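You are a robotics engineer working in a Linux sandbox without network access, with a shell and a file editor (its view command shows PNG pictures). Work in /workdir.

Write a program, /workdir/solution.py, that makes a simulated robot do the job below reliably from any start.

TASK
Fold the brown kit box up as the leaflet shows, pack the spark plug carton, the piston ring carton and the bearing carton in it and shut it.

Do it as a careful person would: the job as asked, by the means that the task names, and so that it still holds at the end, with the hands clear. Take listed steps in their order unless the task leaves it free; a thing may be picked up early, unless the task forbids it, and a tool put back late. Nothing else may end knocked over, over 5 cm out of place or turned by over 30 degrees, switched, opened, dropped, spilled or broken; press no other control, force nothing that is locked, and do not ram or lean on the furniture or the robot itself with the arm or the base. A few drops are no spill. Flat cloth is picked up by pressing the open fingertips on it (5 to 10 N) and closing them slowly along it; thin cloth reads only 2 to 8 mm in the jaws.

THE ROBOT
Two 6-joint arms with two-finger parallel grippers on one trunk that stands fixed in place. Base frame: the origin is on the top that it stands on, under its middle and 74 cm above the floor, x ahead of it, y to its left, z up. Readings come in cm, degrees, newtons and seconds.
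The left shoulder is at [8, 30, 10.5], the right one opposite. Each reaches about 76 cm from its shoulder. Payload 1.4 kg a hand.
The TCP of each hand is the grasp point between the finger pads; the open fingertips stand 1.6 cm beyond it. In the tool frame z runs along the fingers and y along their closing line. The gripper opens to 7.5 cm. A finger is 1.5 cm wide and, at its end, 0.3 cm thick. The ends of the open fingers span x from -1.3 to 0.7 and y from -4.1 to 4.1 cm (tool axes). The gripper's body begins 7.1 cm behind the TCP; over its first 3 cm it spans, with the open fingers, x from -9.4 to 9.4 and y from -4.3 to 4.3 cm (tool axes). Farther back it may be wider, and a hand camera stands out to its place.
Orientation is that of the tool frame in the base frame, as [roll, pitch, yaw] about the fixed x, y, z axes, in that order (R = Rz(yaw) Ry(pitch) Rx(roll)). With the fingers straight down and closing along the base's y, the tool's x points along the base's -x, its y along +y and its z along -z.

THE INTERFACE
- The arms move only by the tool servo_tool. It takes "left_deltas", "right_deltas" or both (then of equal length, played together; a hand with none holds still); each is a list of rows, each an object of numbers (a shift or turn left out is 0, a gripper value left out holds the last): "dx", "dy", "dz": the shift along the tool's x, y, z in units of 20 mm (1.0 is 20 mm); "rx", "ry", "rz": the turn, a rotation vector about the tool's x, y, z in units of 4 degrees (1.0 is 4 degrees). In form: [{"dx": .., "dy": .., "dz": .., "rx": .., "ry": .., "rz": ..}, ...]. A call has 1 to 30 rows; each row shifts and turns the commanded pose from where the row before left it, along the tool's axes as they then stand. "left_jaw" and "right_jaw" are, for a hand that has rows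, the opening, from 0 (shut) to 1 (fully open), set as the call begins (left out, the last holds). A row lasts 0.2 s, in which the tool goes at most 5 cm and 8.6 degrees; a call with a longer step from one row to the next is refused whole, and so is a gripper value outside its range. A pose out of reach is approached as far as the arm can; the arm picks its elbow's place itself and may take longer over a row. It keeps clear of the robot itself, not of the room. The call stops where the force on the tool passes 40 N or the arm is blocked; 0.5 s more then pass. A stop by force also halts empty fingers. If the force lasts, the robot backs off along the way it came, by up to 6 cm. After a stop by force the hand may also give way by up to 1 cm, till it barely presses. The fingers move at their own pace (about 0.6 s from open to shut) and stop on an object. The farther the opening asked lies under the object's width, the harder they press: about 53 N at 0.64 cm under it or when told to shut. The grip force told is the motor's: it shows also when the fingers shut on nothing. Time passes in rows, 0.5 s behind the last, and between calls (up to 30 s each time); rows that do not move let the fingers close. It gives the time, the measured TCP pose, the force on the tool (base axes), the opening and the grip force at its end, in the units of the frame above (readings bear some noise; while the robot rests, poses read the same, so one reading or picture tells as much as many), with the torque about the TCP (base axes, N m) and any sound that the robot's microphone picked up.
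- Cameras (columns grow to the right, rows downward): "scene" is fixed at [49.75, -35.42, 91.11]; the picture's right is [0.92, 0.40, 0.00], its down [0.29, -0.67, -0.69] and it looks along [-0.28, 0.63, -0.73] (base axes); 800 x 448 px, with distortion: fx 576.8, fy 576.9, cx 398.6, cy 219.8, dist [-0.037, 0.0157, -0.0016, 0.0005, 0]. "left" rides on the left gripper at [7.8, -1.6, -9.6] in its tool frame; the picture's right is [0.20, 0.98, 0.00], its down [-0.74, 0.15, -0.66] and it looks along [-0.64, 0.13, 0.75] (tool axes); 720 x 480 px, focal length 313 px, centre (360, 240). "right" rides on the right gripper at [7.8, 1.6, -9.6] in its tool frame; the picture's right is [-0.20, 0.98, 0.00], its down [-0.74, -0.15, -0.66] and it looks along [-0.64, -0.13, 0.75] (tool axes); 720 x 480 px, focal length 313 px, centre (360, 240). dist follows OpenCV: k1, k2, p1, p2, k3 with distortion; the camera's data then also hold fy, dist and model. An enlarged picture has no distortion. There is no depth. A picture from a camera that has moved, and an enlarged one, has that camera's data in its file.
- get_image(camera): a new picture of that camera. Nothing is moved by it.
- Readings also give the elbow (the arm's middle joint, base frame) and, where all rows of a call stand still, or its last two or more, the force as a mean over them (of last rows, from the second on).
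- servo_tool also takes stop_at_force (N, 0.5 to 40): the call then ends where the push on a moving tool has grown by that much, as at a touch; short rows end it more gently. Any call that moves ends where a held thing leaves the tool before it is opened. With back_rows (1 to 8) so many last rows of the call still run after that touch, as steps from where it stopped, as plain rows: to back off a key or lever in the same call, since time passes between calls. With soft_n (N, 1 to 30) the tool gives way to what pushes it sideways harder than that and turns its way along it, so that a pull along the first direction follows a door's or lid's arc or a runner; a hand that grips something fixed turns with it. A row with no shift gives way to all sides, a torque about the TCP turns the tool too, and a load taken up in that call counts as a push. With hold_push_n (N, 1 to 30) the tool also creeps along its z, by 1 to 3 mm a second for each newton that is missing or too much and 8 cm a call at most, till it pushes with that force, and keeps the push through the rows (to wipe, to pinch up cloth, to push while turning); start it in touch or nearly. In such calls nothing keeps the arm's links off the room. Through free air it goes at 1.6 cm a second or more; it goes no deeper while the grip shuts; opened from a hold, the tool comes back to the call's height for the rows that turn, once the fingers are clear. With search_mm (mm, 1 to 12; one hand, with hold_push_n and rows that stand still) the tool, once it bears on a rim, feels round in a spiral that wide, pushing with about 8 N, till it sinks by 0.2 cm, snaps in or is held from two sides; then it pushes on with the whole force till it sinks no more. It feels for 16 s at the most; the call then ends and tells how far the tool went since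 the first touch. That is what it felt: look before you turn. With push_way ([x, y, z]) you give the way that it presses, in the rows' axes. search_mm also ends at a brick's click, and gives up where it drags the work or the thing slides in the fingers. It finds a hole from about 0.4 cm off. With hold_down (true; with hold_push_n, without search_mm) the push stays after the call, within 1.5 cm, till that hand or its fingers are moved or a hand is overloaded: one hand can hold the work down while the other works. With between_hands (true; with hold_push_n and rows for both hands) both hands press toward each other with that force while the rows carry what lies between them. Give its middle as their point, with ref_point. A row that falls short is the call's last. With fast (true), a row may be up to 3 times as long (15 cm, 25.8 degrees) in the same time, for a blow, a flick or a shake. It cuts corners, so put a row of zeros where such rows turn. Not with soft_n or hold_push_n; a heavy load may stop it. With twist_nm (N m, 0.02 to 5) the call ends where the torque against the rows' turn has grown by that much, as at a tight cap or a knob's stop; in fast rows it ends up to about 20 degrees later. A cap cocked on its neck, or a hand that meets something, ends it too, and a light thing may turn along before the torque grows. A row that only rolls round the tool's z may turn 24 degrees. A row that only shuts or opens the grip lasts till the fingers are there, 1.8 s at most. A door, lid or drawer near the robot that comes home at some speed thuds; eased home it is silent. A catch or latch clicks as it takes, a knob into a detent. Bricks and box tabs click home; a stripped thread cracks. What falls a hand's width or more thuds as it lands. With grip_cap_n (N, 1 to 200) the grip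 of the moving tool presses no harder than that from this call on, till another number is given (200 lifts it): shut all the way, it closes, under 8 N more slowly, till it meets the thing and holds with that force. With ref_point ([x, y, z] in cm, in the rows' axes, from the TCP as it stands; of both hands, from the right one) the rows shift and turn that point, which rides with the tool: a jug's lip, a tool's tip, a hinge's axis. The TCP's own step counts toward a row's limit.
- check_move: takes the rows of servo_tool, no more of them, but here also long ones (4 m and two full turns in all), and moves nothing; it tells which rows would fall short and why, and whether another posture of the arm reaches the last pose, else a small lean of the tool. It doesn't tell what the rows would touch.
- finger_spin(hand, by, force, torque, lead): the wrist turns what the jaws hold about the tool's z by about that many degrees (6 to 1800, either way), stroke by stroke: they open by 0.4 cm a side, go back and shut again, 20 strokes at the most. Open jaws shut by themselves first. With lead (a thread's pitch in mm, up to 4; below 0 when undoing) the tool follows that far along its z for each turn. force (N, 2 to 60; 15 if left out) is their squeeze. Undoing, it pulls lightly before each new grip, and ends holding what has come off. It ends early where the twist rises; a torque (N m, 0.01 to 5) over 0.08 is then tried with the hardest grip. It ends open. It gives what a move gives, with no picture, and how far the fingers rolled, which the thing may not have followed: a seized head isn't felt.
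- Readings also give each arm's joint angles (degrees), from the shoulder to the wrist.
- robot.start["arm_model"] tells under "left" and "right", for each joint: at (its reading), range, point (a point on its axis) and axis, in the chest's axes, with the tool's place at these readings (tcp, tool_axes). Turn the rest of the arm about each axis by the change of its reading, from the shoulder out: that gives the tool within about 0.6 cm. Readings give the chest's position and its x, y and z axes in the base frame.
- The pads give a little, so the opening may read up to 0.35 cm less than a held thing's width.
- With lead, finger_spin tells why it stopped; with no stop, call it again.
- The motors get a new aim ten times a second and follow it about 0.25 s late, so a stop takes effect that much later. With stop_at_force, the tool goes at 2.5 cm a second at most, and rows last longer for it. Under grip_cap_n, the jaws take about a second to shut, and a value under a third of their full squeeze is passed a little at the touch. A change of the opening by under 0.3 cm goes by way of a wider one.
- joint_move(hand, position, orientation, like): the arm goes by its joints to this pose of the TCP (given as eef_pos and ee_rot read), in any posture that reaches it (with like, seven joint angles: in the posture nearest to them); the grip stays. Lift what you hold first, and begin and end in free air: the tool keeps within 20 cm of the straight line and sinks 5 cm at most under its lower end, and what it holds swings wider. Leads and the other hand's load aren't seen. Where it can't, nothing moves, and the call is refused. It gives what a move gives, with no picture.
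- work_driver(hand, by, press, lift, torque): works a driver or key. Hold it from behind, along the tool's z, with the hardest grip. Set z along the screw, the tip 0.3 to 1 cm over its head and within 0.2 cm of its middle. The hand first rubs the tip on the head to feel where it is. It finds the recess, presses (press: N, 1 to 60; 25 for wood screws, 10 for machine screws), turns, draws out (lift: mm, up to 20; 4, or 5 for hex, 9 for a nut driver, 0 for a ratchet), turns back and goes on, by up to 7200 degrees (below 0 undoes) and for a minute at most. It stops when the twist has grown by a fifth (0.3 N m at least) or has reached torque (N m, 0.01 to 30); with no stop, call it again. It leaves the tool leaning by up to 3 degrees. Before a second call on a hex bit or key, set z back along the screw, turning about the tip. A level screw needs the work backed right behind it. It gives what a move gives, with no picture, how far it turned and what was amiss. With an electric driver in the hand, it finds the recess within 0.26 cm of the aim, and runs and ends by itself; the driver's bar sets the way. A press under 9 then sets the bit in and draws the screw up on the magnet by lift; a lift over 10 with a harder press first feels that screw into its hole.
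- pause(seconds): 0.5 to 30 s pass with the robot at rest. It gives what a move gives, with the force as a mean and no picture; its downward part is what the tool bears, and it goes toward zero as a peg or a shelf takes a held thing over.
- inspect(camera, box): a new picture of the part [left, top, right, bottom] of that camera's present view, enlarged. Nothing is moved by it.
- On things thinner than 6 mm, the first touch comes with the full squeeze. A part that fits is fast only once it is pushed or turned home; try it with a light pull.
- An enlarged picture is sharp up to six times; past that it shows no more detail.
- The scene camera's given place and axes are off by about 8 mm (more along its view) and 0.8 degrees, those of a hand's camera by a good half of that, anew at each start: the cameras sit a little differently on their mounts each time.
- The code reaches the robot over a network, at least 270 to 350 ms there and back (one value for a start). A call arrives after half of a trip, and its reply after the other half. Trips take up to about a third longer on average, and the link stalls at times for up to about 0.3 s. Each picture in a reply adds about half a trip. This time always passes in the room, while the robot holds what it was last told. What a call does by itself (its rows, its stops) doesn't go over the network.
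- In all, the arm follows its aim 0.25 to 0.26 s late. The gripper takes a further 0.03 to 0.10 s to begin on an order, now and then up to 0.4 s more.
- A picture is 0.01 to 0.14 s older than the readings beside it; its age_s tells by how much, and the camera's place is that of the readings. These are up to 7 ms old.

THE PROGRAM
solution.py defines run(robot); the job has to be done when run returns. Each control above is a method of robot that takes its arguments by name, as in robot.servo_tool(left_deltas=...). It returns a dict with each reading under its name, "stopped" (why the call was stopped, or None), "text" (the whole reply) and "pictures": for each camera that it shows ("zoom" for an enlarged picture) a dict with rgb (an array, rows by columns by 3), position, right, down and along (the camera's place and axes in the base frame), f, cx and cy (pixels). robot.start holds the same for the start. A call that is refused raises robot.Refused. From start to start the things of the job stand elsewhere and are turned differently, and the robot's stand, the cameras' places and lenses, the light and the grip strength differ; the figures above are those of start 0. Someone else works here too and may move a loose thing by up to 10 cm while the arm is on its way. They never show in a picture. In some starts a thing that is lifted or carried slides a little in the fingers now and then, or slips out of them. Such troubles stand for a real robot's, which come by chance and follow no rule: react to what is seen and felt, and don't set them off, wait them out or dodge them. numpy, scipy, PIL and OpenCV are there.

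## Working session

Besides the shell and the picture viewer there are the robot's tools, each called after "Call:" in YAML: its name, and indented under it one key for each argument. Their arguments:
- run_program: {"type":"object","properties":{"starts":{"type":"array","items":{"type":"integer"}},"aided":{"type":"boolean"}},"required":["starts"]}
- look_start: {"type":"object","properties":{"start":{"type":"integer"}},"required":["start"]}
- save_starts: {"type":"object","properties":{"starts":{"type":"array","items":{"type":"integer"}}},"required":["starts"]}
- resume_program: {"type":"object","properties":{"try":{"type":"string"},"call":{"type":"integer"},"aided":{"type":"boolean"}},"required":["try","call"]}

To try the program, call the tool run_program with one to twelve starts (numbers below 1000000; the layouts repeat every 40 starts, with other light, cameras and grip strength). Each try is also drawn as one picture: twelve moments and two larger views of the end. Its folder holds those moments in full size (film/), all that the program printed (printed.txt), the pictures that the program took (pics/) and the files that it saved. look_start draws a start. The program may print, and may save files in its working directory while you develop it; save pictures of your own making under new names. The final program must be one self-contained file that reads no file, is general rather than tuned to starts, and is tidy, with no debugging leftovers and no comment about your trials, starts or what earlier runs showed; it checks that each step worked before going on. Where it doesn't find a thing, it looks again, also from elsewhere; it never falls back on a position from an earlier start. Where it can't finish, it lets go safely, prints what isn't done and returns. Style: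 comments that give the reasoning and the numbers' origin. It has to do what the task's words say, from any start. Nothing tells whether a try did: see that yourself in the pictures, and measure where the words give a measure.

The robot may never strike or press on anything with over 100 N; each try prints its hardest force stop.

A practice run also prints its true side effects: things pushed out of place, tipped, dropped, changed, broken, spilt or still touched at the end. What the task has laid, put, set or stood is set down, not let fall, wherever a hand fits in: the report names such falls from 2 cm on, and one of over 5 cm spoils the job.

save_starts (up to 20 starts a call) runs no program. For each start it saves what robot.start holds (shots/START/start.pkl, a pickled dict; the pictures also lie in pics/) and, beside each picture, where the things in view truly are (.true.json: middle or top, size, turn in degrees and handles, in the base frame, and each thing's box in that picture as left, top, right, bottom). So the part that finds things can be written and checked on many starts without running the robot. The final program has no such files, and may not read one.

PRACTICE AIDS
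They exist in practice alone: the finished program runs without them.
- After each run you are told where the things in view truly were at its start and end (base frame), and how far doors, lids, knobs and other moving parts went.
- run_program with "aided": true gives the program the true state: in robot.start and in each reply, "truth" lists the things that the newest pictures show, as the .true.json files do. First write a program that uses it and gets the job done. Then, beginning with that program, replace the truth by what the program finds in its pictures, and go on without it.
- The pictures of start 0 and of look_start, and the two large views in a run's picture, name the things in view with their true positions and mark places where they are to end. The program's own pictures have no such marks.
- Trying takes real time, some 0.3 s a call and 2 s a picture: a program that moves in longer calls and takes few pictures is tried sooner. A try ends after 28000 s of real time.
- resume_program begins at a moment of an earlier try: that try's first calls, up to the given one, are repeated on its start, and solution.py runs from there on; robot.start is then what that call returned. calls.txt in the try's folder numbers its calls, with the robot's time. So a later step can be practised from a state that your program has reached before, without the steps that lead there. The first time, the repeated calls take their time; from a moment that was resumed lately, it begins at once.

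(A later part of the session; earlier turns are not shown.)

```bash
cd /workdir; cat src/e_fold.py
```

```text
# ---------------------------------------------------------------- hand movements at the box

DOWN = np.diag([-1.0, 1, -1])
Aim = namedtuple("Aim", "pose force point")
Step = namedtuple("Step", "hand aims jaw grip step still exact", defaults=(None, None, 2.0, 0, False))


class Hold:
    """A hand in a frame: fingers down, closing along its x, the camera toward one end of its y (flip),
    tipped toward -y by tilt. A lean is toward +x."""

    def __init__(self, frame, flip, tilt=0):
        self.frame, self.flip, self.tilt = frame, flip, tilt

    def at(self, x, y, z, lean=0, finger=0, push=(0, 0, 0)):
        """Puts the point of the tips' line that lies finger cm from its middle at (x, y, z)."""
        axes = rot(Y, lean) @ rot(X, self.tilt) @ rot(Z, -90 * self.flip) @ DOWN
        # The tips are 1.2 cm wide, and a tipped hand leads with a corner.
        point = vec(-0.6 * self.flip * np.sign(self.tilt), finger * self.flip, TIP)
        return Aim(self.frame @ pose(axes, vec(x, y, z) - axes @ point), self.frame[:3, :3] @ push, point)

    def along(self, angle, radius, y=0, **rest):
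        """The fingers along a panel that is folded by angle, their tips radius from its crease."""
        return self.at(radius * cos(angle), y, radius * sin(angle), 90 - angle, **rest)


def postures(aims, frames, hand):
    """Joint aims (frames, aims, 6) for aims that are given in each of these frames."""
    poses, forces, points = map(np.array, zip(*aims))
    frames = np.array(frames)
    q = joints(frames[:, None] @ poses, hand)
    loaded = forces.any(1)
    if loaded.any():
        forces = np.einsum("fij,aj->fai", frames[:, :3, :3], forces[loaded])
        q[:, loaded] += give(q[:, loaded].reshape(-1, 6), hand, forces.reshape(-1, 3),
                             np.tile(points[loaded], (len(frames), 1))).reshape(len(frames), -1, 6)
    return q


def script_room(script, frames, card=np.zeros((0, 3))):
    """The least room that the arms have in a list of steps, for each frame it could be played in.
    A hand that pushes is checked both where it is and where it is aimed."""
    frames, room = np.array(frames), np.full(len(frames), 9.0)
    held = {hand: np.tile(joints(parked(hand), hand), (2, len(frames), 1)) for hand in HANDS}
    for hand, aims, *_ in script:
        aims = aims[:-1:3] + aims[-1:]
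        for loaded in (0, 1):
            fit = room > 0
            if not aims or not fit.any():
                continue
            q = postures([aim._replace(force=aim.force * loaded) for aim in aims], frames[fit], hand)
            held[hand][loaded, fit], q = q[:, -1], q.reshape(-1, 6)
            other = held[OTHER[hand]][loaded, fit].repeat(len(aims), 0)
            gaps = np.minimum(own_room(q, hand, loaded), arms_gap({hand: q, OTHER[hand]: other}))
            if loaded:
                # The robot takes itself for blocked when it trails its aim by 15 cm.
                places = frames[fit, None, :3] @ vec(*(aim.pose[:, 3:] for aim in aims))
                gaps = np.minimum(gaps, 15 - np.linalg.norm(link_frames(q, hand)[:, 6, :, 3] - places.reshape(-1, 3), axis=1))
            else:
                # Card gives way, and the balls are some 5 mm too large: a touch counts as just enough room.
                points = (card @ frames[fit, :3, :3].transpose(0, 2, 1) + frames[fit, None, :3, 3]).repeat(len(aims), 0)
                gaps = np.minimum(gaps, 1.8 + 1.5 * wrist_gap(q, hand, points))
            room[fit] = np.minimum(room[fit], gaps.reshape(fit.sum(), -1).min(1))
    return room


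def moved(aim, by, force=None):
    return Aim(by @ aim.pose, by[:3, :3] @ aim.force if force is None else force, aim.point)


def chain(*parts):
    """Where a run of panels ends in a crease's frame; each is given by its length and its angle to the bench."""
    return sum(length * vec(cos(angle), 0, sin(angle)) for length, angle in parts)


def pinch_up(box, hand, flip, tilt, y, name):
    """Lifts a flat panel to about 22 degrees. One fingertip pins the card 1.5 cm inside the crease, the other
    comes along the bench to the panel's cut edge and takes it up as the hand tips inward about the first.
    The jaws shut gently at first, since a hard pressed tip that slides fast on the bench jolts the arm."""
    hold, x, press = Hold(box.crease(name), flip, tilt), -1.5, 28
    width = WIDTHS[name] * cos(box.angles[name]) - x - 0.2

    def pressed(opening, force, outer_share):
        aim = hold.at(x, y, 0.05, 3, -opening / 2, -force * Z)
        return aim._replace(point=vec(0, (outer_share - 0.5) * opening * flip, TIP))

    return [Step(hand, [hold.at(x, y, 3.5, 3, -OPEN / 2)], jaw=OPEN),
            Step(hand, [hold.at(x, y, 0.2, 3, -OPEN / 2), pressed(OPEN, 18, 0.35)], step=1, still=1),
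            Step(hand, [pressed(width, 18, 0.35)], jaw=0, grip=7, still=8),
            Step(hand, [pressed(width, press, 0.3)], step=1),
            Step(hand, [], jaw=0, grip=15, still=2),
            Step(hand, [hold.at(x, y, 0.05, -lean, -width / 2, -press * Z) for lean in range(0, 41, 8)], step=1),
            Step(hand, [hold.at(x, y, 0.2, -30, -OPEN / 2)], jaw=OPEN, still=1),
            Step(hand, [hold.at(x, y, 4, -15, -OPEN / 2)])]


def scoop(box, hand, flip, tilt, y, name):
    """Takes hold of a panel that is only just lifted. The outer finger goes deep under its edge,
    clear of the bench, and wedges it up as the jaws shut."""
    hold, opening, lean = Hold(CREASES[name], flip, tilt), 3.0, 36
    edge, _, high = apply(np.linalg.inv(CREASES[name]) @ box.panels[name] @ CREASES[name], WIDTHS[name] * X)
    depth = min(2.8, high / cos(lean))
    x, z = edge - depth * sin(lean) - 0.5, high - depth * cos(lean) - 0.1

    def at(x, z):
        return hold.at(x, y, max(z, 0.4), lean, opening / 2)

    return [Step(hand, [at(edge + 1.2, max(4, high + 1))], jaw=opening),
            Step(hand, [at(edge + 1.2, z)], step=1.5, exact=True),
            Step(hand, [at(x, z)], step=0.6),
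            Step(hand, [hold.at(x - 0.5, y, z + 0.5, lean)], jaw=0, grip=35, step=0.4, still=3)]


def grip_wall(box, hand, flip, tilt, y, name):
    hold, angle = Hold(box.crease(name), flip, tilt), box.angles[name]
    return [Step(hand, [hold.along(angle, WIDTHS[name] + 2.5, y)], jaw=3.5),
            Step(hand, [hold.along(angle + 3, 2.3, y)]),
            Step(hand, [], jaw=0, grip=45, still=3)]


def crease_over(box, hand, flip, tilt, y, name, top):
    hold, angle, width = Hold(box.crease(name), flip, tilt), box.angles[name], WIDTHS[name]
    taking, rest = (scoop if angle < 45 else grip_wall)(box, hand, flip, tilt, y, name), 0.68 * top - 17
    return taking + [
        Step(hand, [hold.along(a, 2.3, y, push=vec(1, 0, min(0, 80 - a) / 12))
                    for a in np.linspace(max(54, angle), top, 10)], still=24),
        Step(hand, [hold.along(a, 2.5, y) for a in np.linspace(top, rest + 20, 5)]),
        Step(hand, [hold.along(rest + 8, 3, y)], jaw=4, still=1),
        Step(hand, [hold.along(rest + 2, width + 2.5, y)])]


def set_wall(box, hand, flip, tilt, y, name, angle):
    hold = Hold(box.crease(name), flip, tilt)
    return grip_wall(box, hand, flip, tilt, y, name) + [
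        Step(hand, [hold.along(angle, 2.3, y, push=-3 * Z)], still=2),
        Step(hand, [hold.along(angle, 2.3, y)], jaw=3.5, still=1),
        Step(hand, [hold.along(angle, 8, y)])]


def pin(hand, y, flip, heading, lean, level=0):
    """Three steps: over a point of the box's middle line, down on it with 21 N, and up again. The hand leans
    toward a heading, away from the other. Its fingers widen to one side, so their tips stand to the other."""
    hold = Hold(planar(0, y, heading), flip)
    over, touch, press = (hold.at(0, 1.6 * flip, level + z, lean, push=-force * Z) for z, force in ((8, 0), (0.6, 0), (0.3, 21)))
    return [Step(hand, [over], jaw=0.5, step=3), Step(hand, [touch, press], step=1.5), Step(hand, [touch, over], step=3)]


def wipe_ear(box, hand, flip, lean, name, top):
    s, e = np.sign(PANELS[name][1])
    side = box.angles[PANELS[name][0]]
    hold, radius, opening = Hold(np.eye(4), e, -42 * e), 4.2, 4.5

    def at(angle, z=0, force=0):
        x = HALF_WIDTH - radius * sin(angle) + (0.3 + 3 * cos(side)) * max(cos(angle), 0)
        z += np.interp(angle, (-5, 50, 110), (1.1, 1.9, 1.4)) + radius * cos(side) * max(sin(angle), 0)
        return hold.at(s * x, e * (HALF_DEPTH + radius * cos(angle)), z, s * np.interp(angle, (50, 100), (8, 0)),
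                       s * opening / 2, force * vec(-s * cos(angle), -e * sin(angle), 0))

    start = min(box.angles[name], 60) - 24
    *down, up = pin(OTHER[hand], 14 if e < 0 else -9.5, flip, -90 * e, lean)
    return down + [
        Step(hand, [at(start, 6.5)], jaw=opening),
        Step(hand, [at(start)], exact=True),
        Step(hand, [at(a, force=1 + a / 80) for a in np.linspace(start + 20, top, 10)], step=1.5, still=16),
        Step(hand, [at(110), at(80), at(65), at(65, 6)]), up]


def lead_front(box, hand, flip, tilt):
    """Takes the inner wall and leads the front wall up by it, to 75 degrees; it then rests at about 45."""
    hold = Hold(CREASES["front wall"], flip, tilt)
    *down, up = pin(OTHER[hand], 4, -flip, 90, 42)

    def at(wall, curl, force=0, along=2.9):
        place = chain((WALL, wall), (WIDTHS["wall top"], wall + curl / 4), (along, wall + curl))
        return hold.at(*place, 90 - wall - curl, push=force * vec(-1, 0, -0.3))

    return down + scoop(box, hand, flip, tilt, 0, "inner wall") + [
        Step(hand, [at(*angles, 5) for angles in np.linspace((5, 50), (75, 25), 7)], still=12),
        Step(hand, [at(56, 25, 3), at(40, 25)]),
        Step(hand, [], jaw=3.5, still=1),
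        Step(hand, [at(42, 25, along=7.5)]), up]


def crease_top(box, hand, flip, tilt, y):
    """The wall top is too narrow to fold by itself, so the jaws clamp it together with the inner wall, their tips
    at its crease. They turn to 138 degrees, pressing the front wall down; the crease then rests at about 60."""
    hold, wall = Hold(CREASES["front wall"], flip, tilt), box.angles["front wall"]
    inner = sum(box.angles[name] for name in FRONT)
    start = max(wall + 8, inner - 17)

    def at(wall, angle, force=0, out=0):
        return hold.at(*chain((WALL + 0.05, wall), (out, inner)) + y * Y, 90 - angle, push=-force * Z)

    return [Step(hand, [at(wall, inner, out=7.5)], jaw=3.5),
            Step(hand, [at(wall, start, out=1), at(wall - 2, start)], step=1.5, exact=True),
            Step(hand, [], jaw=0, grip=200, still=3),
            Step(hand, [at(*each) for each in np.linspace((wall - 4, start + 12, 2), (8, 138, 8.6), 7)], still=18),
            Step(hand, [at(20, 136, 4), at(34, 132, 2), at(28, 98)]),
            Step(hand, [], jaw=3, still=1),
            Step(hand, [hold.at(3, y, 9.5, -10)])]


def seat_tabs(hand, hold):
    """Tabs and slots match to about 1 mm. The hardest grip squeezes the tabs a little beyond the slots, and a grip of 9 N lets
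    them back over them. It also lets the fingers slide down the walls, and their friction takes the inner wall along."""
    def at(z, weight):
        return hold.at(0.2, 0, z, finger=0.5, push=(-4.5, 0, -weight))

    return [Step(hand, [at(1.2, 0)], jaw=0, grip=200, step=1, still=5),
            Step(hand, [at(0.5, 24)], jaw=0, grip=9, step=0.6, still=3),
            Step(hand, [at(0.5, 2)], step=1),
            Step(hand, [hold.at(-0.3, 0, 1.2)], jaw=3, grip=40, still=2),
            Step(hand, [hold.at(-0.3, 0, 8.5)])]


def roll_front(box, hand, flip, tilt):
    """The outer fingertip raises the front wall and keeps it against the ears, while the inner one comes down behind
    the inner wall and folds it in. Walls that stand so already, with their tabs on the floor, are just taken again."""
    hold, push = Hold(CREASES["front wall"], flip, tilt), 9
    *down, up = pin(OTHER[hand], 4.3, -flip, 90, 53)

    def at(lean, opening, radius=3.6, wall=90, push=push, weight=2):
        return hold.at(*chain((radius, wall), (0.2, wall - 90)), lean, opening / 2, chain((push, wall + 90), (weight, -90)))

    def before(x, z, lean=56):
        return hold.at(x, 0, z, lean, OPEN / 2)

    if box.angles["front wall"] > 80:
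        steps = [Step(hand, [hold.at(-0.5, 0, 8.5)], jaw=3.4), Step(hand, [hold.at(-0.5, 0, 1.5)], step=1.5)]
    else:
        steps = [Step(hand, [before(9, 9, 20), before(11, 5)], jaw=OPEN),
                 Step(hand, [before(8, 1.5), before(5, 0.6), before(3.4, 0.6)]),
                 Step(hand, [at(56, OPEN, wall=wall, push=push * wall / 90) for wall in range(30, 91, 15)], step=1.5),
                 Step(hand, [at(38, 5)], jaw=5, grip=40, step=1),
                 Step(hand, [at(20, 3.4)], jaw=3.4, step=1),
                 Step(hand, [at(5, 3.4, 3.1, weight=3), at(0, 3.4, 1.2, weight=10)], step=1)]
    return down + steps + seat_tabs(hand, hold) + [up]


LID = WIDTHS["lid"]
LAID, RAISED = dict(zip(BACK, (16, 0, 62))), dict(zip(BACK, (90, 58)))


def behind_lid(flip, tilt, wall, lid, along=9.5, off=0.3, force=2, inward=0):
    angle = wall + lid
    return Hold(CREASES["back wall"], flip, tilt).at(
        *chain((WALL, wall), (along, angle), (off, angle - 90)), np.clip(195 - angle, 42, 62),
        push=chain((force, angle + 90), (inward, 180)))


def before_flap(y, z, force=0):
    return Hold(np.eye(4), -1, 45).at(0, y - 0.95, z - 0.74, push=force * Y)


def flap_edge(box):
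    return apply(box.panels["lid flap"], (0, 29.5, 0))[1:]


def crease_back(box, hand, flip, tilt, pin_flip, lean, level):
    """Takes the flap and leads the back wall up by it, to 54 degrees, with a pull that spares the lid's own crease. The wrist
    cannot follow so far, so the flap opens a little and is folded again afterwards. The lid is left at 15 degrees:
    low enough to pack over, high enough for a finger to get under."""
    hold, start = Hold(CREASES["back wall"], flip, tilt), [box.angles[name] for name in BACK]
    *down, up = pin(OTHER[hand], 3.6, pin_flip, -90, lean, level)

    def at(wall, lid, flap, pull=0, along=2.6):
        place = chain((WALL, wall), (LID, wall + lid), (along, wall + lid + flap))
        return hold.at(*place, 90 - wall - lid - flap, push=chain((pull, wall + 45)))

    return down + grip_wall(box, hand, flip, tilt, 0, "lid flap") + [
        Step(hand, [at(*each) for each in np.linspace((*start, 0), (54, 12, 45, 3), 7)], still=10),
        Step(hand, [at(35, 5, 70, 1), at(15, -3, 108)], still=10),
        Step(hand, [at(15, -3, 72)]),
        Step(hand, [], jaw=3.5, still=1),
        Step(hand, [at(15, 0, 62, along=7)]), up]


def raise_lid(box, hand, flip, tilt, front_tilt):
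    """Shut fingertips push the lid over from behind, as near to the back wall as they can get, while the other hand
    presses on the front wall so that the box stays put. At the end that hand has let go, so a wing that misses
    the box cannot be crushed, and waits before the flap."""
    at, other, lid = partial(behind_lid, flip, tilt), OTHER[hand], box.angles["lid"]
    on_front = partial(Hold(pose(rot(Z, 90)), flip, front_tilt).at, lean=-60)
    wall, bend = max(box.angles["back wall"], 11 - 0.7 * lid), np.clip(lid + 9, 25, 60)
    along, (y, z) = np.interp(wall + lid, (20, 60), (10.5, 5)), flap_edge(box.folded(RAISED))
    start = at(wall, lid, along, 2.4, 0)
    steps = [Step(hand, [moved(start, planar(0, 5, 0)), start], jaw=0),
             Step(hand, [at(*each) for each in np.linspace((wall, lid, along), (90, bend, min(along + 2, 9.5)), 5)]
                  + [at(91, max(bend, 42))])]
    if wall + lid < 125:
        steps = [Step(other, [on_front(-5.2, 0, 9)], jaw=0),
                 Step(other, [on_front(-5.2, 0, 6), on_front(-5.2, 0, 5.7, push=(2, 0, -14))], step=1.5, still=1),
                 *steps,
                 Step(other, [on_front(-5.2, 0, 6.2), on_front(-11, 0, 7.5)])]
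    return steps + [Step(hand, [at(90, 60)], step=1, still=1), Step(other, [before_flap(y - 4, z - 1)], jaw=4)]


def lower_lid(hand, flip, tilt):
    at = partial(behind_lid, flip, tilt, force=0)
    return [Step(hand, [at(angle, 30) for angle in range(90, 14, -15)] + [at(5, 20), at(5, 20, 17)])]


def tuck_flap(box, hand):
    y, z = flap_edge(box) - (0, 1)
    return [Step(hand, [before_flap(y - 4, z), before_flap(y - 1.2, z)], exact=True),
            Step(hand, [before_flap(y, z), before_flap(y / 2 - 2.4, z / 4 + 5.25, 2.5), before_flap(-4.6, 7, 4.5)], step=1)]


def press_lid(box, hand, flip, tilt):
    at = partial(behind_lid, flip, tilt)
    return [Step(hand, [at(90, 75, off=3, force=0)], jaw=0),
            Step(hand, [at(90, 92, force=8, inward=1.5)], step=1, still=14),
            Step(hand, [at(90, 90, off=1, force=0), at(90, 90, off=8, force=0)])]


def close_lid(box, hand, flip, tilt):
    """The other hand bends the flap in and keeps it so till its edge is down behind the front wall."""
    return tuck_flap(box, OTHER[hand]) + [
        Step(hand, [behind_lid(flip, tilt, 87, 85, force=7, inward=2.5)], step=1),
        Step(OTHER[hand], [before_flap(-9, 7.5)])] + press_lid(box, hand, flip, tilt)[1:]


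def shut_lid(box, hand, flip, tilt, front_tilt):
    return raise_lid(box, hand, flip, tilt, front_tilt) + close_lid(box.folded(RAISED), hand, flip, tilt)


def slide(gripping, frames):
    """Takes hold of a thing in three steps and slides it through these frames, against 1 to 2 N of friction."""
    over, onto, grip = gripping
    hand, held = onto.hand, onto.aims[-1]
    ways = headings(np.array(frames)[:, :3] @ held.pose[:, 3])
    return [step._replace(aims=[moved(aim, frames[0]) for aim in step.aims]) for step in gripping] + [
        Step(hand, [moved(held, frame, 1.5 * way) for frame, way in zip(frames, ways)], step=2.5, still=1),
        Step(hand, [moved(held, frames[-1], 0 * Z)], jaw=3, still=1),
        Step(hand, [moved(over.aims[0], frames[-1])])]


def slide_box(box, hand, flip, tilt, name, frames):
    return slide(grip_wall(box, hand, flip, tilt, 0, name), frames)


def slide_tray(hand, flip, tilt, spot, frames):
    """The rim stands only 6 mm over the tray's floor, so the inner fingertip rests on that as the jaws shut."""
    hold = Hold(planar(*spot), flip, tilt)
    return slide([Step(hand, [hold.at(0, 0, 4)], jaw=3.2),
                  Step(hand, [hold.at(0, 0, 0.35, push=-4 * Z)], step=1.2),
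                  Step(hand, [], jaw=0, grip=200, still=3)], frames)


def headings(points):
    ways = np.gradient(points, axis=0)
    return ways / np.hypot(np.linalg.norm(ways, axis=1), 0.3)[:, None]


def drag(hand, flip, tilt, spot, frames):
    """Slides the flat blank through these frames under the open fingertips. They hold on it with a friction of
    about 1, and it on the bench with about 0.5. They stand abreast, so that the pull lifts neither."""
    press, ways = 14, headings(frames[:, :3] @ vec(*spot, 0, 1))
    x, y, _ = np.einsum("fij,fi->j", frames[:, :3, :3], ways)
    hold = Hold(planar(*spot, atan2(y, x) + 90), flip, tilt)
    over, touch, down = (hold.at(0, 0, z, push=-force * Z) for z, force in ((4, 0), (CARD, 0), (CARD, press)))
    return [Step(hand, [moved(over, frames[0])], jaw=OPEN),
            Step(hand, [moved(aim, frames[0]) for aim in (touch, down)]),
            Step(hand, [moved(down, frame, press * (0.5 * way - Z)) for frame, way in zip(frames, ways)], step=1.5, still=2),
            Step(hand, [moved(aim, frames[-1]) for aim in (touch, over)])]


def shove(hand, flip, frames):
    """Pushes the shut box along by its front wall; two fingertips wide apart keep it from turning."""
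    hold = Hold(np.eye(4), flip, 35 - 10 * flip)
    aims = [hold.at(0, -11, 8), hold.at(0, -11, 2), hold.at(0, -8.1, 2)]
    return [Step(hand, [moved(aim, frames[0]) for aim in aims], jaw=OPEN),
            Step(hand, [moved(aims[2], frame) for frame in frames] + [moved(aim, frames[-1]) for aim in aims[::-1]], step=1.5)]


def take(hand, hold, opening):
    """The fingertips go to 3 mm over the tray's floor."""
    return [Step(hand, [hold.at(0, 0, 6.5)], jaw=OPEN, exact=True),
            Step(hand, [hold.at(0, 0, 3.2)], jaw=opening, exact=True),
            Step(hand, [hold.at(0, 0, 0.7)], step=1.2, exact=True),
            Step(hand, [], jaw=0, grip=25, still=5),
            Step(hand, [hold.at(0, 0, 7.5)], step=1.5)]


def lay(hand, hold, opening):
    """The carton is eased down till the soft arm leans on it a little; only then do the jaws open."""
    return [Step(hand, [hold.at(0, 0, 7.5), hold.at(0, 0, 3.4)], exact=True),
            Step(hand, [hold.at(0, 0, 0.35)], step=0.8, still=1),
            Step(hand, [], jaw=opening, still=2),
            Step(hand, [hold.at(0, 0, 7.5)], step=1.5)]
```

```bash
cd /workdir; cat src/f_job.py src/g_run.py
```

```text
# ---------------------------------------------------------------- the job

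FLIPS = (1, -1)
ORIGIN = (0, 0, 0)
# A script, the ways to put the hands to the box for it, and the angles that it should leave.
Task = namedtuple("Task", "script ways outcome")
AMPLE = 3.5  # room that still suffices when the box comes to lie 2 cm or 5 degrees off
# The pole and the arms' feet; only flat card passes under them.
POSTS = vec((0, 0), *choices([5], (-36, -30, -24, 24, 30, 36)))
# Where each carton goes on the box's floor, and the heading along which the jaws close there. All keep
# 1 cm or more from one another and from where the lid's wings and flap come down.
BERTHS = {"spark plug carton": (0, 3.6, 90), "piston ring carton": (-3.4, -1.4, 0), "bearing carton": (3.5, -1.1, 0)}


def frames_of(places):
    x, y, yaw = np.reshape(places, (-1, 3)).T
    return np.array([[cos(yaw), -sin(yaw), 0 * x, x], [sin(yaw), cos(yaw), 0 * x, y],
                     [0 * x, 0 * x, 1 + 0 * x, 0 * x], [0 * x, 0 * x, 0 * x, 1 + 0 * x]]).transpose(2, 0, 1)


def is_near(place, goal, distance, turn):
    return np.hypot(*(goal - place)[:2]) < distance and abs(wrap(goal[2] - place[2])) < turn


def holds(tilts, spots):
    """The ways to put a hand to a thing, the plainest first."""
    return [(hand, flip, tilt, spot) for tilt, spot, hand, flip in choices(tilts, spots, HANDS, FLIPS)]


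def facing(tilts, *more):
    """The ways for a hand to work on the end of the box that faces its arm, the camera and the fingers pointing outward."""
    return [(hand, SIDE[hand], -tilt * SIDE[hand], *rest) for tilt, *rest, hand in choices(tilts, *more, HANDS)]


def roomiest(script, ways, frame=np.eye(4), *card):
    """The first way to play a script that has ample room, else the one with the most; and that room."""
    best = (ways[0], -np.inf)
    for way in ways:
        if (room := script_room(script(*way), [frame], *card)[0]) > best[1]:
            best = (way, room)
        if room > 2.5:
            break
    return best


def slide_way(thing, goal, turn, low, high):
    """Places that lead a thing to goal, drawn in where it would reach beyond the least or the greatest x and y."""
    shift = (goal - thing.place)[:2]
    way = thing.place + np.linspace(0, 1, 3 + int(np.hypot(*shift) / 4 + abs(turn) / 10))[:, None] * (*shift, turn)
    reach = frames_of(way)[:, :2, :3] @ np.vstack(thing.at(ORIGIN).pieces()).T
    way[1:-1, :2] = np.clip(way[:, :2], low - reach.min(2), high - reach.max(2))[1:-1]
    return way


def tray_way(tray, goal):
    return slide_way(tray, goal, wrap(goal[2] - tray.place[2]), (12, -99), (FAR_LIMIT, 99))


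def drag_ways(box, places):
    """A pressed panel resists being turned, the less the farther it slides meanwhile. So the best spots
    for the fingertips are those with the longest way; they must also be clear of edges that stand up."""
    spots = vec(*choices((-8.5, 8.5), (-7, 0, 7)), *choices((-7, 7), [20]), *choices([0], (-12, 0, 10, 17, 24)))
    spots = spots[np.linalg.norm(spots[:, None] - box.standing()[:, :2], axis=2).min(1, initial=99) > 9.5]
    tracks = frames_of(places)[:, :2] @ np.insert(spots, [2, 2], (0, 1), 1).T
    lengths = np.linalg.norm(np.diff(tracks[:8], axis=0), axis=1).sum(0)
    order = [index for index in np.argsort(-lengths) if lengths[index] > 0.4 * lengths.max()]
    return [way for spot in spots[order] for way in holds((0, 15, -15), [tuple(spot)])]


def attempts(count, complaint):
    yield from range(count)
    raise Trouble(complaint)


def edge_spots(name):
    """Where along its crease a panel has a straight edge for the fingers, clear of the inner wall's tabs."""
    reach = 0.5 if "wing" in name else 1.8 if name == "inner wall" else 3
    return 0, -reach, reach


def pinching(name):
    return Task(partial(pinch_up, name=name), holds((0, -10, 10), edge_spots(name)), {name: 24})


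def creasing(name, top, rest):
    """A side that is folded far over bends its ears back against the bench."""
    ears = {ear: -18 for ear in FOLDS if PANELS[ear][0] == name and top > 135}
    ways = holds((0, -12, 12, -20, 20) + (-27, 27) * (name in WINGS and top > 135), edge_spots(name))
    return Task(partial(crease_over, name=name, top=top), ways, {name: rest, **ears})


class Job:
    def __init__(self, arms, eyes):
        self.arms, self.eyes = arms, eyes
        self.box = self.tray = self.tray_home = self.cartons = self.tray_hand = None
        self.wary, self.failures = True, Counter()

    # ------------------------------------------------------------ looking and acting

    def look(self, *outcomes, places=()):
        """Finds the box after a step that should have left it with one of these sets of angles, or at one of these places."""
        guesses = [*map(self.box.folded, outcomes), *map(self.box.at, places), self.box]
        self.keep_above(guesses)
        self.box = self.eyes.find_box(guesses, outcomes[0] if outcomes else ())
        self.keep_above([self.box])

    def keep_above(self, boxes):
        self.arms.safe_height = max(9, *(box.edge_points()[:, 2].max() + 2.5 for box in boxes))

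    def check_unmoved(self, hand):
        """Someone may have moved the box while the hand was on its way. After an alarm it is looked for
        with care, so the next check is left out."""
        self.wary = not self.wary or self.eyes.glance(hand, self.box) is not None
        if not self.wary:
            raise Trouble("the box is no longer where it was")

    def play(self, steps, frame=np.eye(4), away=HANDS, check=False):
        """Plays steps in a frame; the hands that are away travel there first. Tells whether all went through."""
        arms, away, leader = self.arms, set(away), steps[0].hand
        aims = [postures(step.aims, [frame], step.hand)[0] if step.aims else [] for step in steps]
        try:
            if away:
                own = np.vstack([q for step, q in zip(steps, aims) if step.hand == leader and step.aims])
                gap = arms_gap({leader: own, OTHER[leader]: arms.posture(OTHER[leader])}).min()
                if gap < 5 or arms.route(leader, tool_pose(own[0], leader))[1] < 1:
                    arms.park(OTHER[leader])
            for step, q in zip(steps, aims):
                hand = step.hand
                way = [tool_pose(each, hand) for each in q]
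                if hand in away:
                    away.remove(hand)
                    arms.travel(hand, way[0], step.jaw)
                    if check and hand == leader:
                        self.check_unmoved(hand)
                arms.move(hand, way, step.jaw, step.grip, step.step, still=step.still)
                if step.exact:
                    arms.settle(hand)
        except Trouble as trouble:
            print("Backing off:", trouble)
            arms.back_off()
            return False
        return True

    def untried(self, ways, purpose):
        """The ways that have failed least at this."""
        least = min(self.failures[way, purpose] for way in ways)
        return [way for way in ways if self.failures[way, purpose] == least]

    def work(self, task, *other_outcomes):
        """Does a task in the best of its ways, and looks at what came of it."""
        purpose = tuple(task.outcome.items())
        way = self.make_room(task._replace(ways=self.untried(task.ways, purpose)))
        played = self.play(task.script(self.box.at(ORIGIN), *way), self.box.frame, check=True)
        self.look(task.outcome, *other_outcomes)
        short = any(self.box.angles[name] < 0.75 * angle for name, angle in task.outcome.items() if angle > 20)
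        self.failures[way, purpose] += self.wary and (short or not played)

    def slide(self, script, ways, places, check=True):
        """Slides a thing through as many of these places as one hold lasts. Gives where it may have got to."""
        ways = self.untried(ways, "slide")
        for count in np.unique(np.geomspace(2, len(places), 8).round().astype(int))[::-1]:
            sliding = partial(script, frames=frames_of(places[:count]))
            way, room = roomiest(sliding, ways)
            if room > 1.5:
                break
        if self.play(sliding(*way), check=check):
            return places[[count - 1]]
        self.failures[way, "slide"] += 1
        return places[[count // 2, count - 1]]

    # ------------------------------------------------------------ making room

    def clear_at(self, box, places, margin, slack=0):
        """Whether the box would lie clear of the robot and the leaflet at each place, and by margin of the tray."""
        outline = box.at(ORIGIN).edge_points()[::6]
        points = np.einsum("fij,nj->fni", frames_of(places)[:, :3], np.insert(outline, 3, 1, 1))
        at_post = (np.linalg.norm(points[:, :, None, :2] - POSTS, axis=3).min(2) < 7 - min(slack, 2)) & (outline[:, 2] > 0.7)
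        return ~((self.tray.distance(points) < margin) | at_post | (points[..., 0] > FAR_LIMIT + min(slack, 1))).any(1)

    def box_way(self, goal, turn):
        side = SIDE[self.tray_hand]
        near, far = sorted((side * (min(side * self.tray.pieces()[0][:, 1]) - 2.5), -99 * side))
        return slide_way(self.box, goal, turn, (-8, near), (FAR_LIMIT - 0.1, far))

    def way_to(self, goal):
        """The better of the two ways round to goal, after the count of its places that are not clear."""
        turn = wrap(goal[2] - self.box.place[2])
        turns = [turn] + [turn - np.copysign(360, turn)] * int(abs(turn) > 120)
        ways = [self.box_way(goal, turn) for turn in turns]
        return min(((np.sum(~self.clear_at(self.box, way, 1)[2:]), way) for way in ways), key=first)

    def move_box(self, goal):
        """Slides the box by a side that stands, or else under the fingertips, for as long as it comes nearer."""
        for attempt in range(8):
            before, box, places = self.box.place, self.box.at(ORIGIN), self.way_to(goal)[1]
            if walls := [name for name in SIDES if box.angles[name] > 50]:
                ends = self.slide(partial(slide_box, box), holds((0, 20, -20), walls), places)
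            else:
                ends = self.slide(drag, drag_ways(box, places), places)
            self.look(places=ends)
            if is_near(self.box.place, goal, 3, 7) or len(ends) == 1 and is_near(self.box.place, before, 0.7, 2):
                return

    def move_tray(self, goal):
        for attempt in range(6):
            if is_near(self.tray.place, goal, 2, 8):
                return
            tray = self.tray
            cartons = np.vstack([carton.pieces(7)[0] for carton in self.cartons.values()])
            ways = holds((0, 12, -12), choices((6.3, -6.3), (0, -7, 7), [0]) + choices([0], (12.3, -12.3), [90]))
            rooms = [finger_room(slide_tray(*way, [tray.frame] * 2)[1].aims[0].pose, 3.2, cartons) for way in ways]
            ways = [way for way, room in zip(ways, rooms) if room >= min(0.6, np.median(rooms))]
            end = self.slide(slide_tray, ways, tray_way(tray, goal), check=False)[0]
            self.tray = self.eyes.find_block(tray.at(end))
            for name, carton in self.cartons.items():
                if tray.distance(carton.frame[:3, 3]) < 0:
                    self.cartons[name] = carton.at(place_of(self.tray.frame @ np.linalg.inv(tray.frame) @ carton.frame))
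        if not is_near(self.tray.place, goal, 4, 20):
            raise Trouble("the tray does not go where it should")

    def rooms_at(self, box, task, places):
        """The room that the best way to do a task has, with the box at each of these places."""
        rooms = np.zeros(len(places))
        for way in task.ways:
            short = rooms < AMPLE
            room = script_room(task.script(box, *way), frames_of(places[short]), box.standing(task.outcome))
            rooms[short] = np.maximum(rooms[short], room)
        return rooms

    def station(self, tasks, around):
        """The place for the box that gives the arms most room for one task after another, and lies nearest."""
        boxes = list(itertools.accumulate((task.outcome for task in tasks), Box.folded, initial=self.box.at(ORIGIN)))
        places = vec(*choices(range(16, 35, 2), range(-24, 25, 2), range(-180, 180, 8)))
        costs = np.hypot(*(places - around).T[:2]) / 40 + abs(wrap(places[:, 2] - around[2])) / 120
        best = (-np.inf, self.box.place)
        for near in np.array_split(np.argsort(costs), 20):
            if best[0] > AMPLE - costs[near[0]]:
                break
            near = near[np.all([self.clear_at(box, places[near], 4.5) for box in boxes], 0)]
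            worth = AMPLE - costs[near]
            for box, task in zip(boxes, tasks):
                near, worth = near[worth > best[0]], worth[worth > best[0]]
                worth = np.minimum(worth, self.rooms_at(box, task, places[near]) - costs[near])
            for index in np.argsort(-worth)[:4]:
                best = max(best, (worth[index] - self.way_to(places[near[index]])[0] / 2, places[near[index]]), key=first)
        return best[1]

    def make_room(self, task):
        """The best way to do a task, after moving the box to where the arms have room for it."""
        for attempt in range(6):
            box = self.box.at(ORIGIN)
            way, room = roomiest(partial(task.script, box), task.ways, self.box.frame, box.standing(task.outcome))
            if room > 1.5 / (1 + attempt) and self.clear_at(box, [self.box.place], 3.5 / (1 + attempt), attempt)[0]:
                return way
            if not is_near(self.box.place, goal := self.station([task], self.box.place), 1.2, 2.5):
                self.move_box(goal)
        raise Trouble("there is no room for the arms")

    # ------------------------------------------------------------ the steps

    def clear_bench(self):
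        """The hands can work together only in the middle, so the tray is slid aside for the while,
        crosswise before one arm. That arm gets the box's front, which is the shorter end."""
        self.box, self.tray, self.cartons = self.eyes.find_all()
        self.tray_hand = "left" if self.tray.place[1] > self.box.place[1] else "right"
        side, yaw = SIDE[self.tray_hand], self.tray.place[2]
        if min(self.tray.pieces()[0][:, 1] * side) < 23:
            self.tray_home = self.tray.place
            self.move_tray(vec(29.5, 31 * side, yaw + wrap(90 - yaw, 180)))
            self.look()
        first_side = self.far_first(SIDES)[0]
        self.move_box(self.station([pinching(first_side), creasing(first_side, 112, 62)], vec(22, 0, self.box.place[2])))
        self.box = self.eyes.find_box([self.box], count=8)

    def lift_edge(self, name):
        for attempt in attempts(12, f"the {name} does not come off the bench"):
            if self.box.angles[name] + (name == "inner wall") * self.box.angles["wall top"] > np.clip(21 - 2 * attempt, 13, 19):
                return
            self.work(pinching(name))

    def fold_panel(self, name, top, rest):
        """One hold cannot turn from under a flat panel to far beyond upright, so a first fold goes to 112 degrees only."""
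        for attempt in attempts(6, f"the {name} does not stay up"):
            self.lift_edge(name)
            if self.box.angles[name] < 45:
                self.work(creasing(name, 112, 62))
            if self.box.angles[name] >= 45 and top > 112:
                self.work(creasing(name, top, rest))
            if self.box.angles[name] > rest - 5 - 2 * attempt:
                return

    def far_first(self, names):
        """The arms have most room at the side of the box that is turned away from them."""
        return sorted(names, key=lambda name: -self.box.crease(name)[0, 3])

    def set_side(self, name, least, most):
        """A crease rests anywhere within some 10 degrees, and springs back by 3 from where it is led."""
        now = self.box.angles[name]
        if not least <= now <= most:
            angle = most + 1 if now < least else most - 5
            self.work(Task(partial(set_wall, name=name, angle=angle), holds((0, 20, -20, 35, -35), [0]), {name: most - 2}))

    def raise_sides(self):
        for side in self.far_first(SIDES):
            self.fold_panel(side, 155, 89)
            # The inner wall's edge can be pinched up only while there is little in the hand's way.
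            self.lift_edge("inner wall")

    def fold_ear(self, name, top):
        side, ways = PANELS[name][0], choices(HANDS, FLIPS, (20, 35, 50))
        for attempt in attempts(5, f"the {name} does not stay in"):
            self.set_side(side, 76, 86)
            self.work(Task(partial(wipe_ear, name=name, top=top), ways, {side: 82, name: 92}))
            if self.box.angles[name] > 87 - 3 * attempt:
                return
            top += 3 * (self.box.angles[name] > 70)

    def fold_ears(self):
        for (end, top), side in choices((("back", 146), ("front", 144)), HANDS):
            self.fold_ear(f"{side} {end} ear", top)

    def lock_front(self):
        ways = facing((10, 0, 20))
        led, creased, sprung, locked = (dict(zip(FRONT, angles)) for angles in ((45, 5, 18), (25, 62, 12), (52, 63, 30), (89.5, 84, 95)))
        for attempt in attempts(9, "the inner wall's tabs do not click into their slots"):
            self.arms.heard = ""
            if self.box.angles["front wall"] > 80:
                self.work(Task(roll_front, ways, locked), sprung)
            elif self.box.angles["wall top"] + self.box.angles["inner wall"] > 55:
                for name in self.far_first(SIDES):
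                    self.set_side(name, 88, 93)
                self.work(Task(roll_front, ways, locked), sprung)
            elif self.box.angles["front wall"] > 30:
                self.work(Task(crease_top, holds((0, 10, -10, 20, -20), (0, -2, 2)), creased))
            else:
                self.lift_edge("inner wall")
                self.work(Task(lead_front, ways, led))
            if "click" in self.arms.heard and self.box.angles["front wall"] > 80:
                self.eyes.locked = {**locked, **dict.fromkeys((*SIDES, "left front ear", "right front ear"), 90.3)}
                self.box = self.box.folded(self.eyes.locked)
                return

    def plan_transfer(self, name):
        """A hand, its holds at the carton and at the berth, and the carton's width between the jaws."""
        carton, berth = self.cartons[name], self.box.frame @ planar(*BERTHS[name])
        edges = self.box.edge_points()
        around = np.vstack([edges[edges[:, 2] > 1]] + [self.cartons[other].pieces(7)[0] for other in BERTHS if other != name])
        plans = []
        for hand, flip, tilt, axis, turn in choices(HANDS, FLIPS, (0, 15, -15, 30, -30), (0, 1), (0, 180)):
            width = carton.size[axis]
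            ends = [Hold(carton.frame @ planar(0, 0, 90 * axis), flip, tilt), Hold(berth @ planar(0, 0, turn), flip, tilt)]
            if width < OPEN - 1.5:
                room = script_room(take(hand, ends[0], OPEN) + lay(hand, ends[1], OPEN), [np.eye(4)])[0]
                fingers = [min(1, finger_room(hold.at(0, 0, 0.5).pose, width + wider, around)) for hold, wider in zip(ends, (2, 1))]
                plans.append((min(room, 1.5) + min(room, 4) / 8 + sum(fingers) - abs(tilt) / 100, hand, *ends, width))
        return max(plans, key=first)[1:]

    def transfer(self, name):
        """Takes a carton to its berth. Tells whether it was still in the jaws when they laid it down."""
        arms, carton = self.arms, self.cartons[name]
        hand, source, berth, width = self.plan_transfer(name)
        # From just above it the camera sees the carton best, and whether it is still there.
        found = self.play(take(hand, source, OPEN)[:1]) and spot([self.eyes.picture(hand)], carton, 3, 0.3)
        if not found:
            return False
        source.frame = found.frame @ np.linalg.inv(carton.frame) @ source.frame
        if not self.play(take(hand, source, width + 2.2)[1:], away=()) or arms.opening(hand) < 1.2:
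            return False
        opening = arms.opening(hand) + 1.1
        self.play([Step(hand, [berth.at(0, 0, arms.safe_height)])])
        self.wary = not self.wary or self.eyes.glance(hand, self.box) is not None
        if arms.opening(hand) < 1.2:
            return False
        if not self.wary:
            self.play(lay(hand, source, opening))
            return False
        self.cartons[name] = found.at(place_of(berth.frame @ np.linalg.inv(source.frame) @ found.frame))
        steps = lay(hand, berth, opening)
        held = self.play(steps[:2], away=()) and arms.opening(hand) > 1.2
        return self.play(steps[2:], away=()) and held

    def is_packed(self, carton):
        """The wings come down 8.4 cm from the middle, the flap 5.6 cm before it, and the back ears stand 6.4 behind."""
        x, y, _ = apply(np.linalg.inv(self.box.frame), carton.pieces()[0]).T
        return max(abs(x)) < 7.8 and min(y) > -5.1 and max(y) < 5.8

    def pack(self, name):
        laid = False
        for attempt in range(9):
            self.cartons[name] = self.eyes.find_block(self.cartons[name])
            if laid and self.is_packed(self.cartons[name]):
                return
            self.look()
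            laid = self.transfer(name)
        if not self.is_packed(self.eyes.find_block(self.cartons[name])):
            raise Trouble("it does not come to lie in the box")

    def fold_lid_edges(self):
        """The wings must rest at over 90 degrees to pass inside the sides. The flap is folded less, since it is its
        spring against the front wall that keeps the lid shut; it is lifted first, while no wing is in the way."""
        self.lift_edge("lid flap")
        for name in self.far_first(WINGS):
            self.fold_panel(name, 158, 93)
        self.fold_panel("lid flap", 112, 52)
        self.check_wings()
        self.lift_back()

    def lift_back(self, level=0):
        """Level is the height of what lies on the box's floor where the other hand holds it down."""
        for attempt in attempts(5, "the back wall does not come off the bench"):
            if self.box.crease("lid flap")[2, 3] > 3.2 - attempt / 4:
                return
            self.work(Task(partial(crease_back, level=level), facing((35, 20), FLIPS, (25, 15)), LAID))

    def check_wings(self):
        for name in WINGS:
            self.look({name: self.box.angles[name]})
            if self.box.angles[name] < 80:
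                self.fold_panel(name, 158, 93)
            if self.box.angles[name] < 90:
                self.work(Task(partial(set_wall, name=name, angle=115), holds((0, 20, -20, 35, -35), [0]), {name: 92}))

    def swing_lid(self):
        """Raises the lid and, if it is then seen where it should be, closes it. A wing that
        lands on a side stops the lid at 41 degrees, and the box slides 3 cm instead."""
        way = self.make_room(Task(shut_lid, self.untried(facing((20, 35), (0, 20, -20)), "shut"), RAISED))
        self.failures[way, "shut"] += 1
        if self.play(raise_lid(self.box.at(ORIGIN), *way), self.box.frame, check=True):
            raised = self.box.folded(RAISED)
            blocked = raised.folded({"lid": 41}).at(place_of(raised.frame @ planar(0, -3, 0)))
            self.box = self.eyes.glance(OTHER[way[0]], raised, blocked, self.box, names=["lid"]) or raised
            if self.box.angles["back wall"] > 70:
                free = self.box.angles["lid"] > 50
                self.play(close_lid(self.box.at(ORIGIN), *way[:3]) if free else lower_lid(*way[:3]), self.box.frame, away=())

    def shut(self):
        shut, *sprung = (dict(zip(BACK, angles)) for angles in ((88, 95, 85), (85, 64, 70), (45, 20, 65), (45, 42, 45), (5, 20, 60)))
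        self.look({name: self.box.angles[name] for name in BACK})
        for attempt in attempts(6, "the lid does not stay shut"):
            if self.box.angles["back wall"] + self.box.angles["lid"] > 162:  # the flap's edge is inside
                self.work(Task(press_lid, choices(HANDS, FLIPS, (0, 20, -20)), shut))
            else:
                if attempt > 1:
                    self.check_wings()
                self.lift_back(level=CARTONS["spark plug carton"].size[2])
                self.swing_lid()
                self.look(shut, *sprung)
            if self.box.angles["back wall"] + self.box.angles["lid"] > 176:
                return

    def return_tray(self):
        if self.tray_home is None:
            return
        self.tray = self.eyes.find_block(self.tray)
        way = [self.tray.at(place) for place in tray_way(self.tray, self.tray_home)]
        for attempt in range(4):
            places = self.box.place - np.arange(0, 50, 2)[:, None] * Y * SIDE[self.tray_hand]
            gaps = vec(*(min(tray.distance(self.box.at(place).edge_points()).min() for tray in way) for place in places))
            if gaps[0] > 3:
                break
            self.look(places=self.slide(shove, choices(HANDS, FLIPS), places[:np.argmax(gaps > 5) + 1]))
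        self.move_tray(self.tray_home)

    def steps(self):
        return [("find the things and make room", self.clear_bench),
                ("raise the sides", self.raise_sides),
                ("fold the ears in", self.fold_ears),
                ("roll the front wall over and lock it", self.lock_front),
                ("fold the lid's wings and flap", self.fold_lid_edges),
                *((f"pack the {name}", partial(self.pack, name)) for name in BERTHS),
                ("shut the lid", self.shut),
                ("put the tray back", self.return_tray)]


def run(robot):
    arms = Arms(robot)
    steps = Job(arms, Eyes(arms)).steps()
    try:
        while steps:
            steps[0][1]()
            del steps[0]
    except (Trouble, robot.Refused) as trouble:
        print(f"Stopped: {trouble}. Not done: {'; '.join(name for name, _ in steps)}.")
        arms.back_off()
    for hand in HANDS:
        with suppress(Trouble, robot.Refused):
            arms.park(hand)
```

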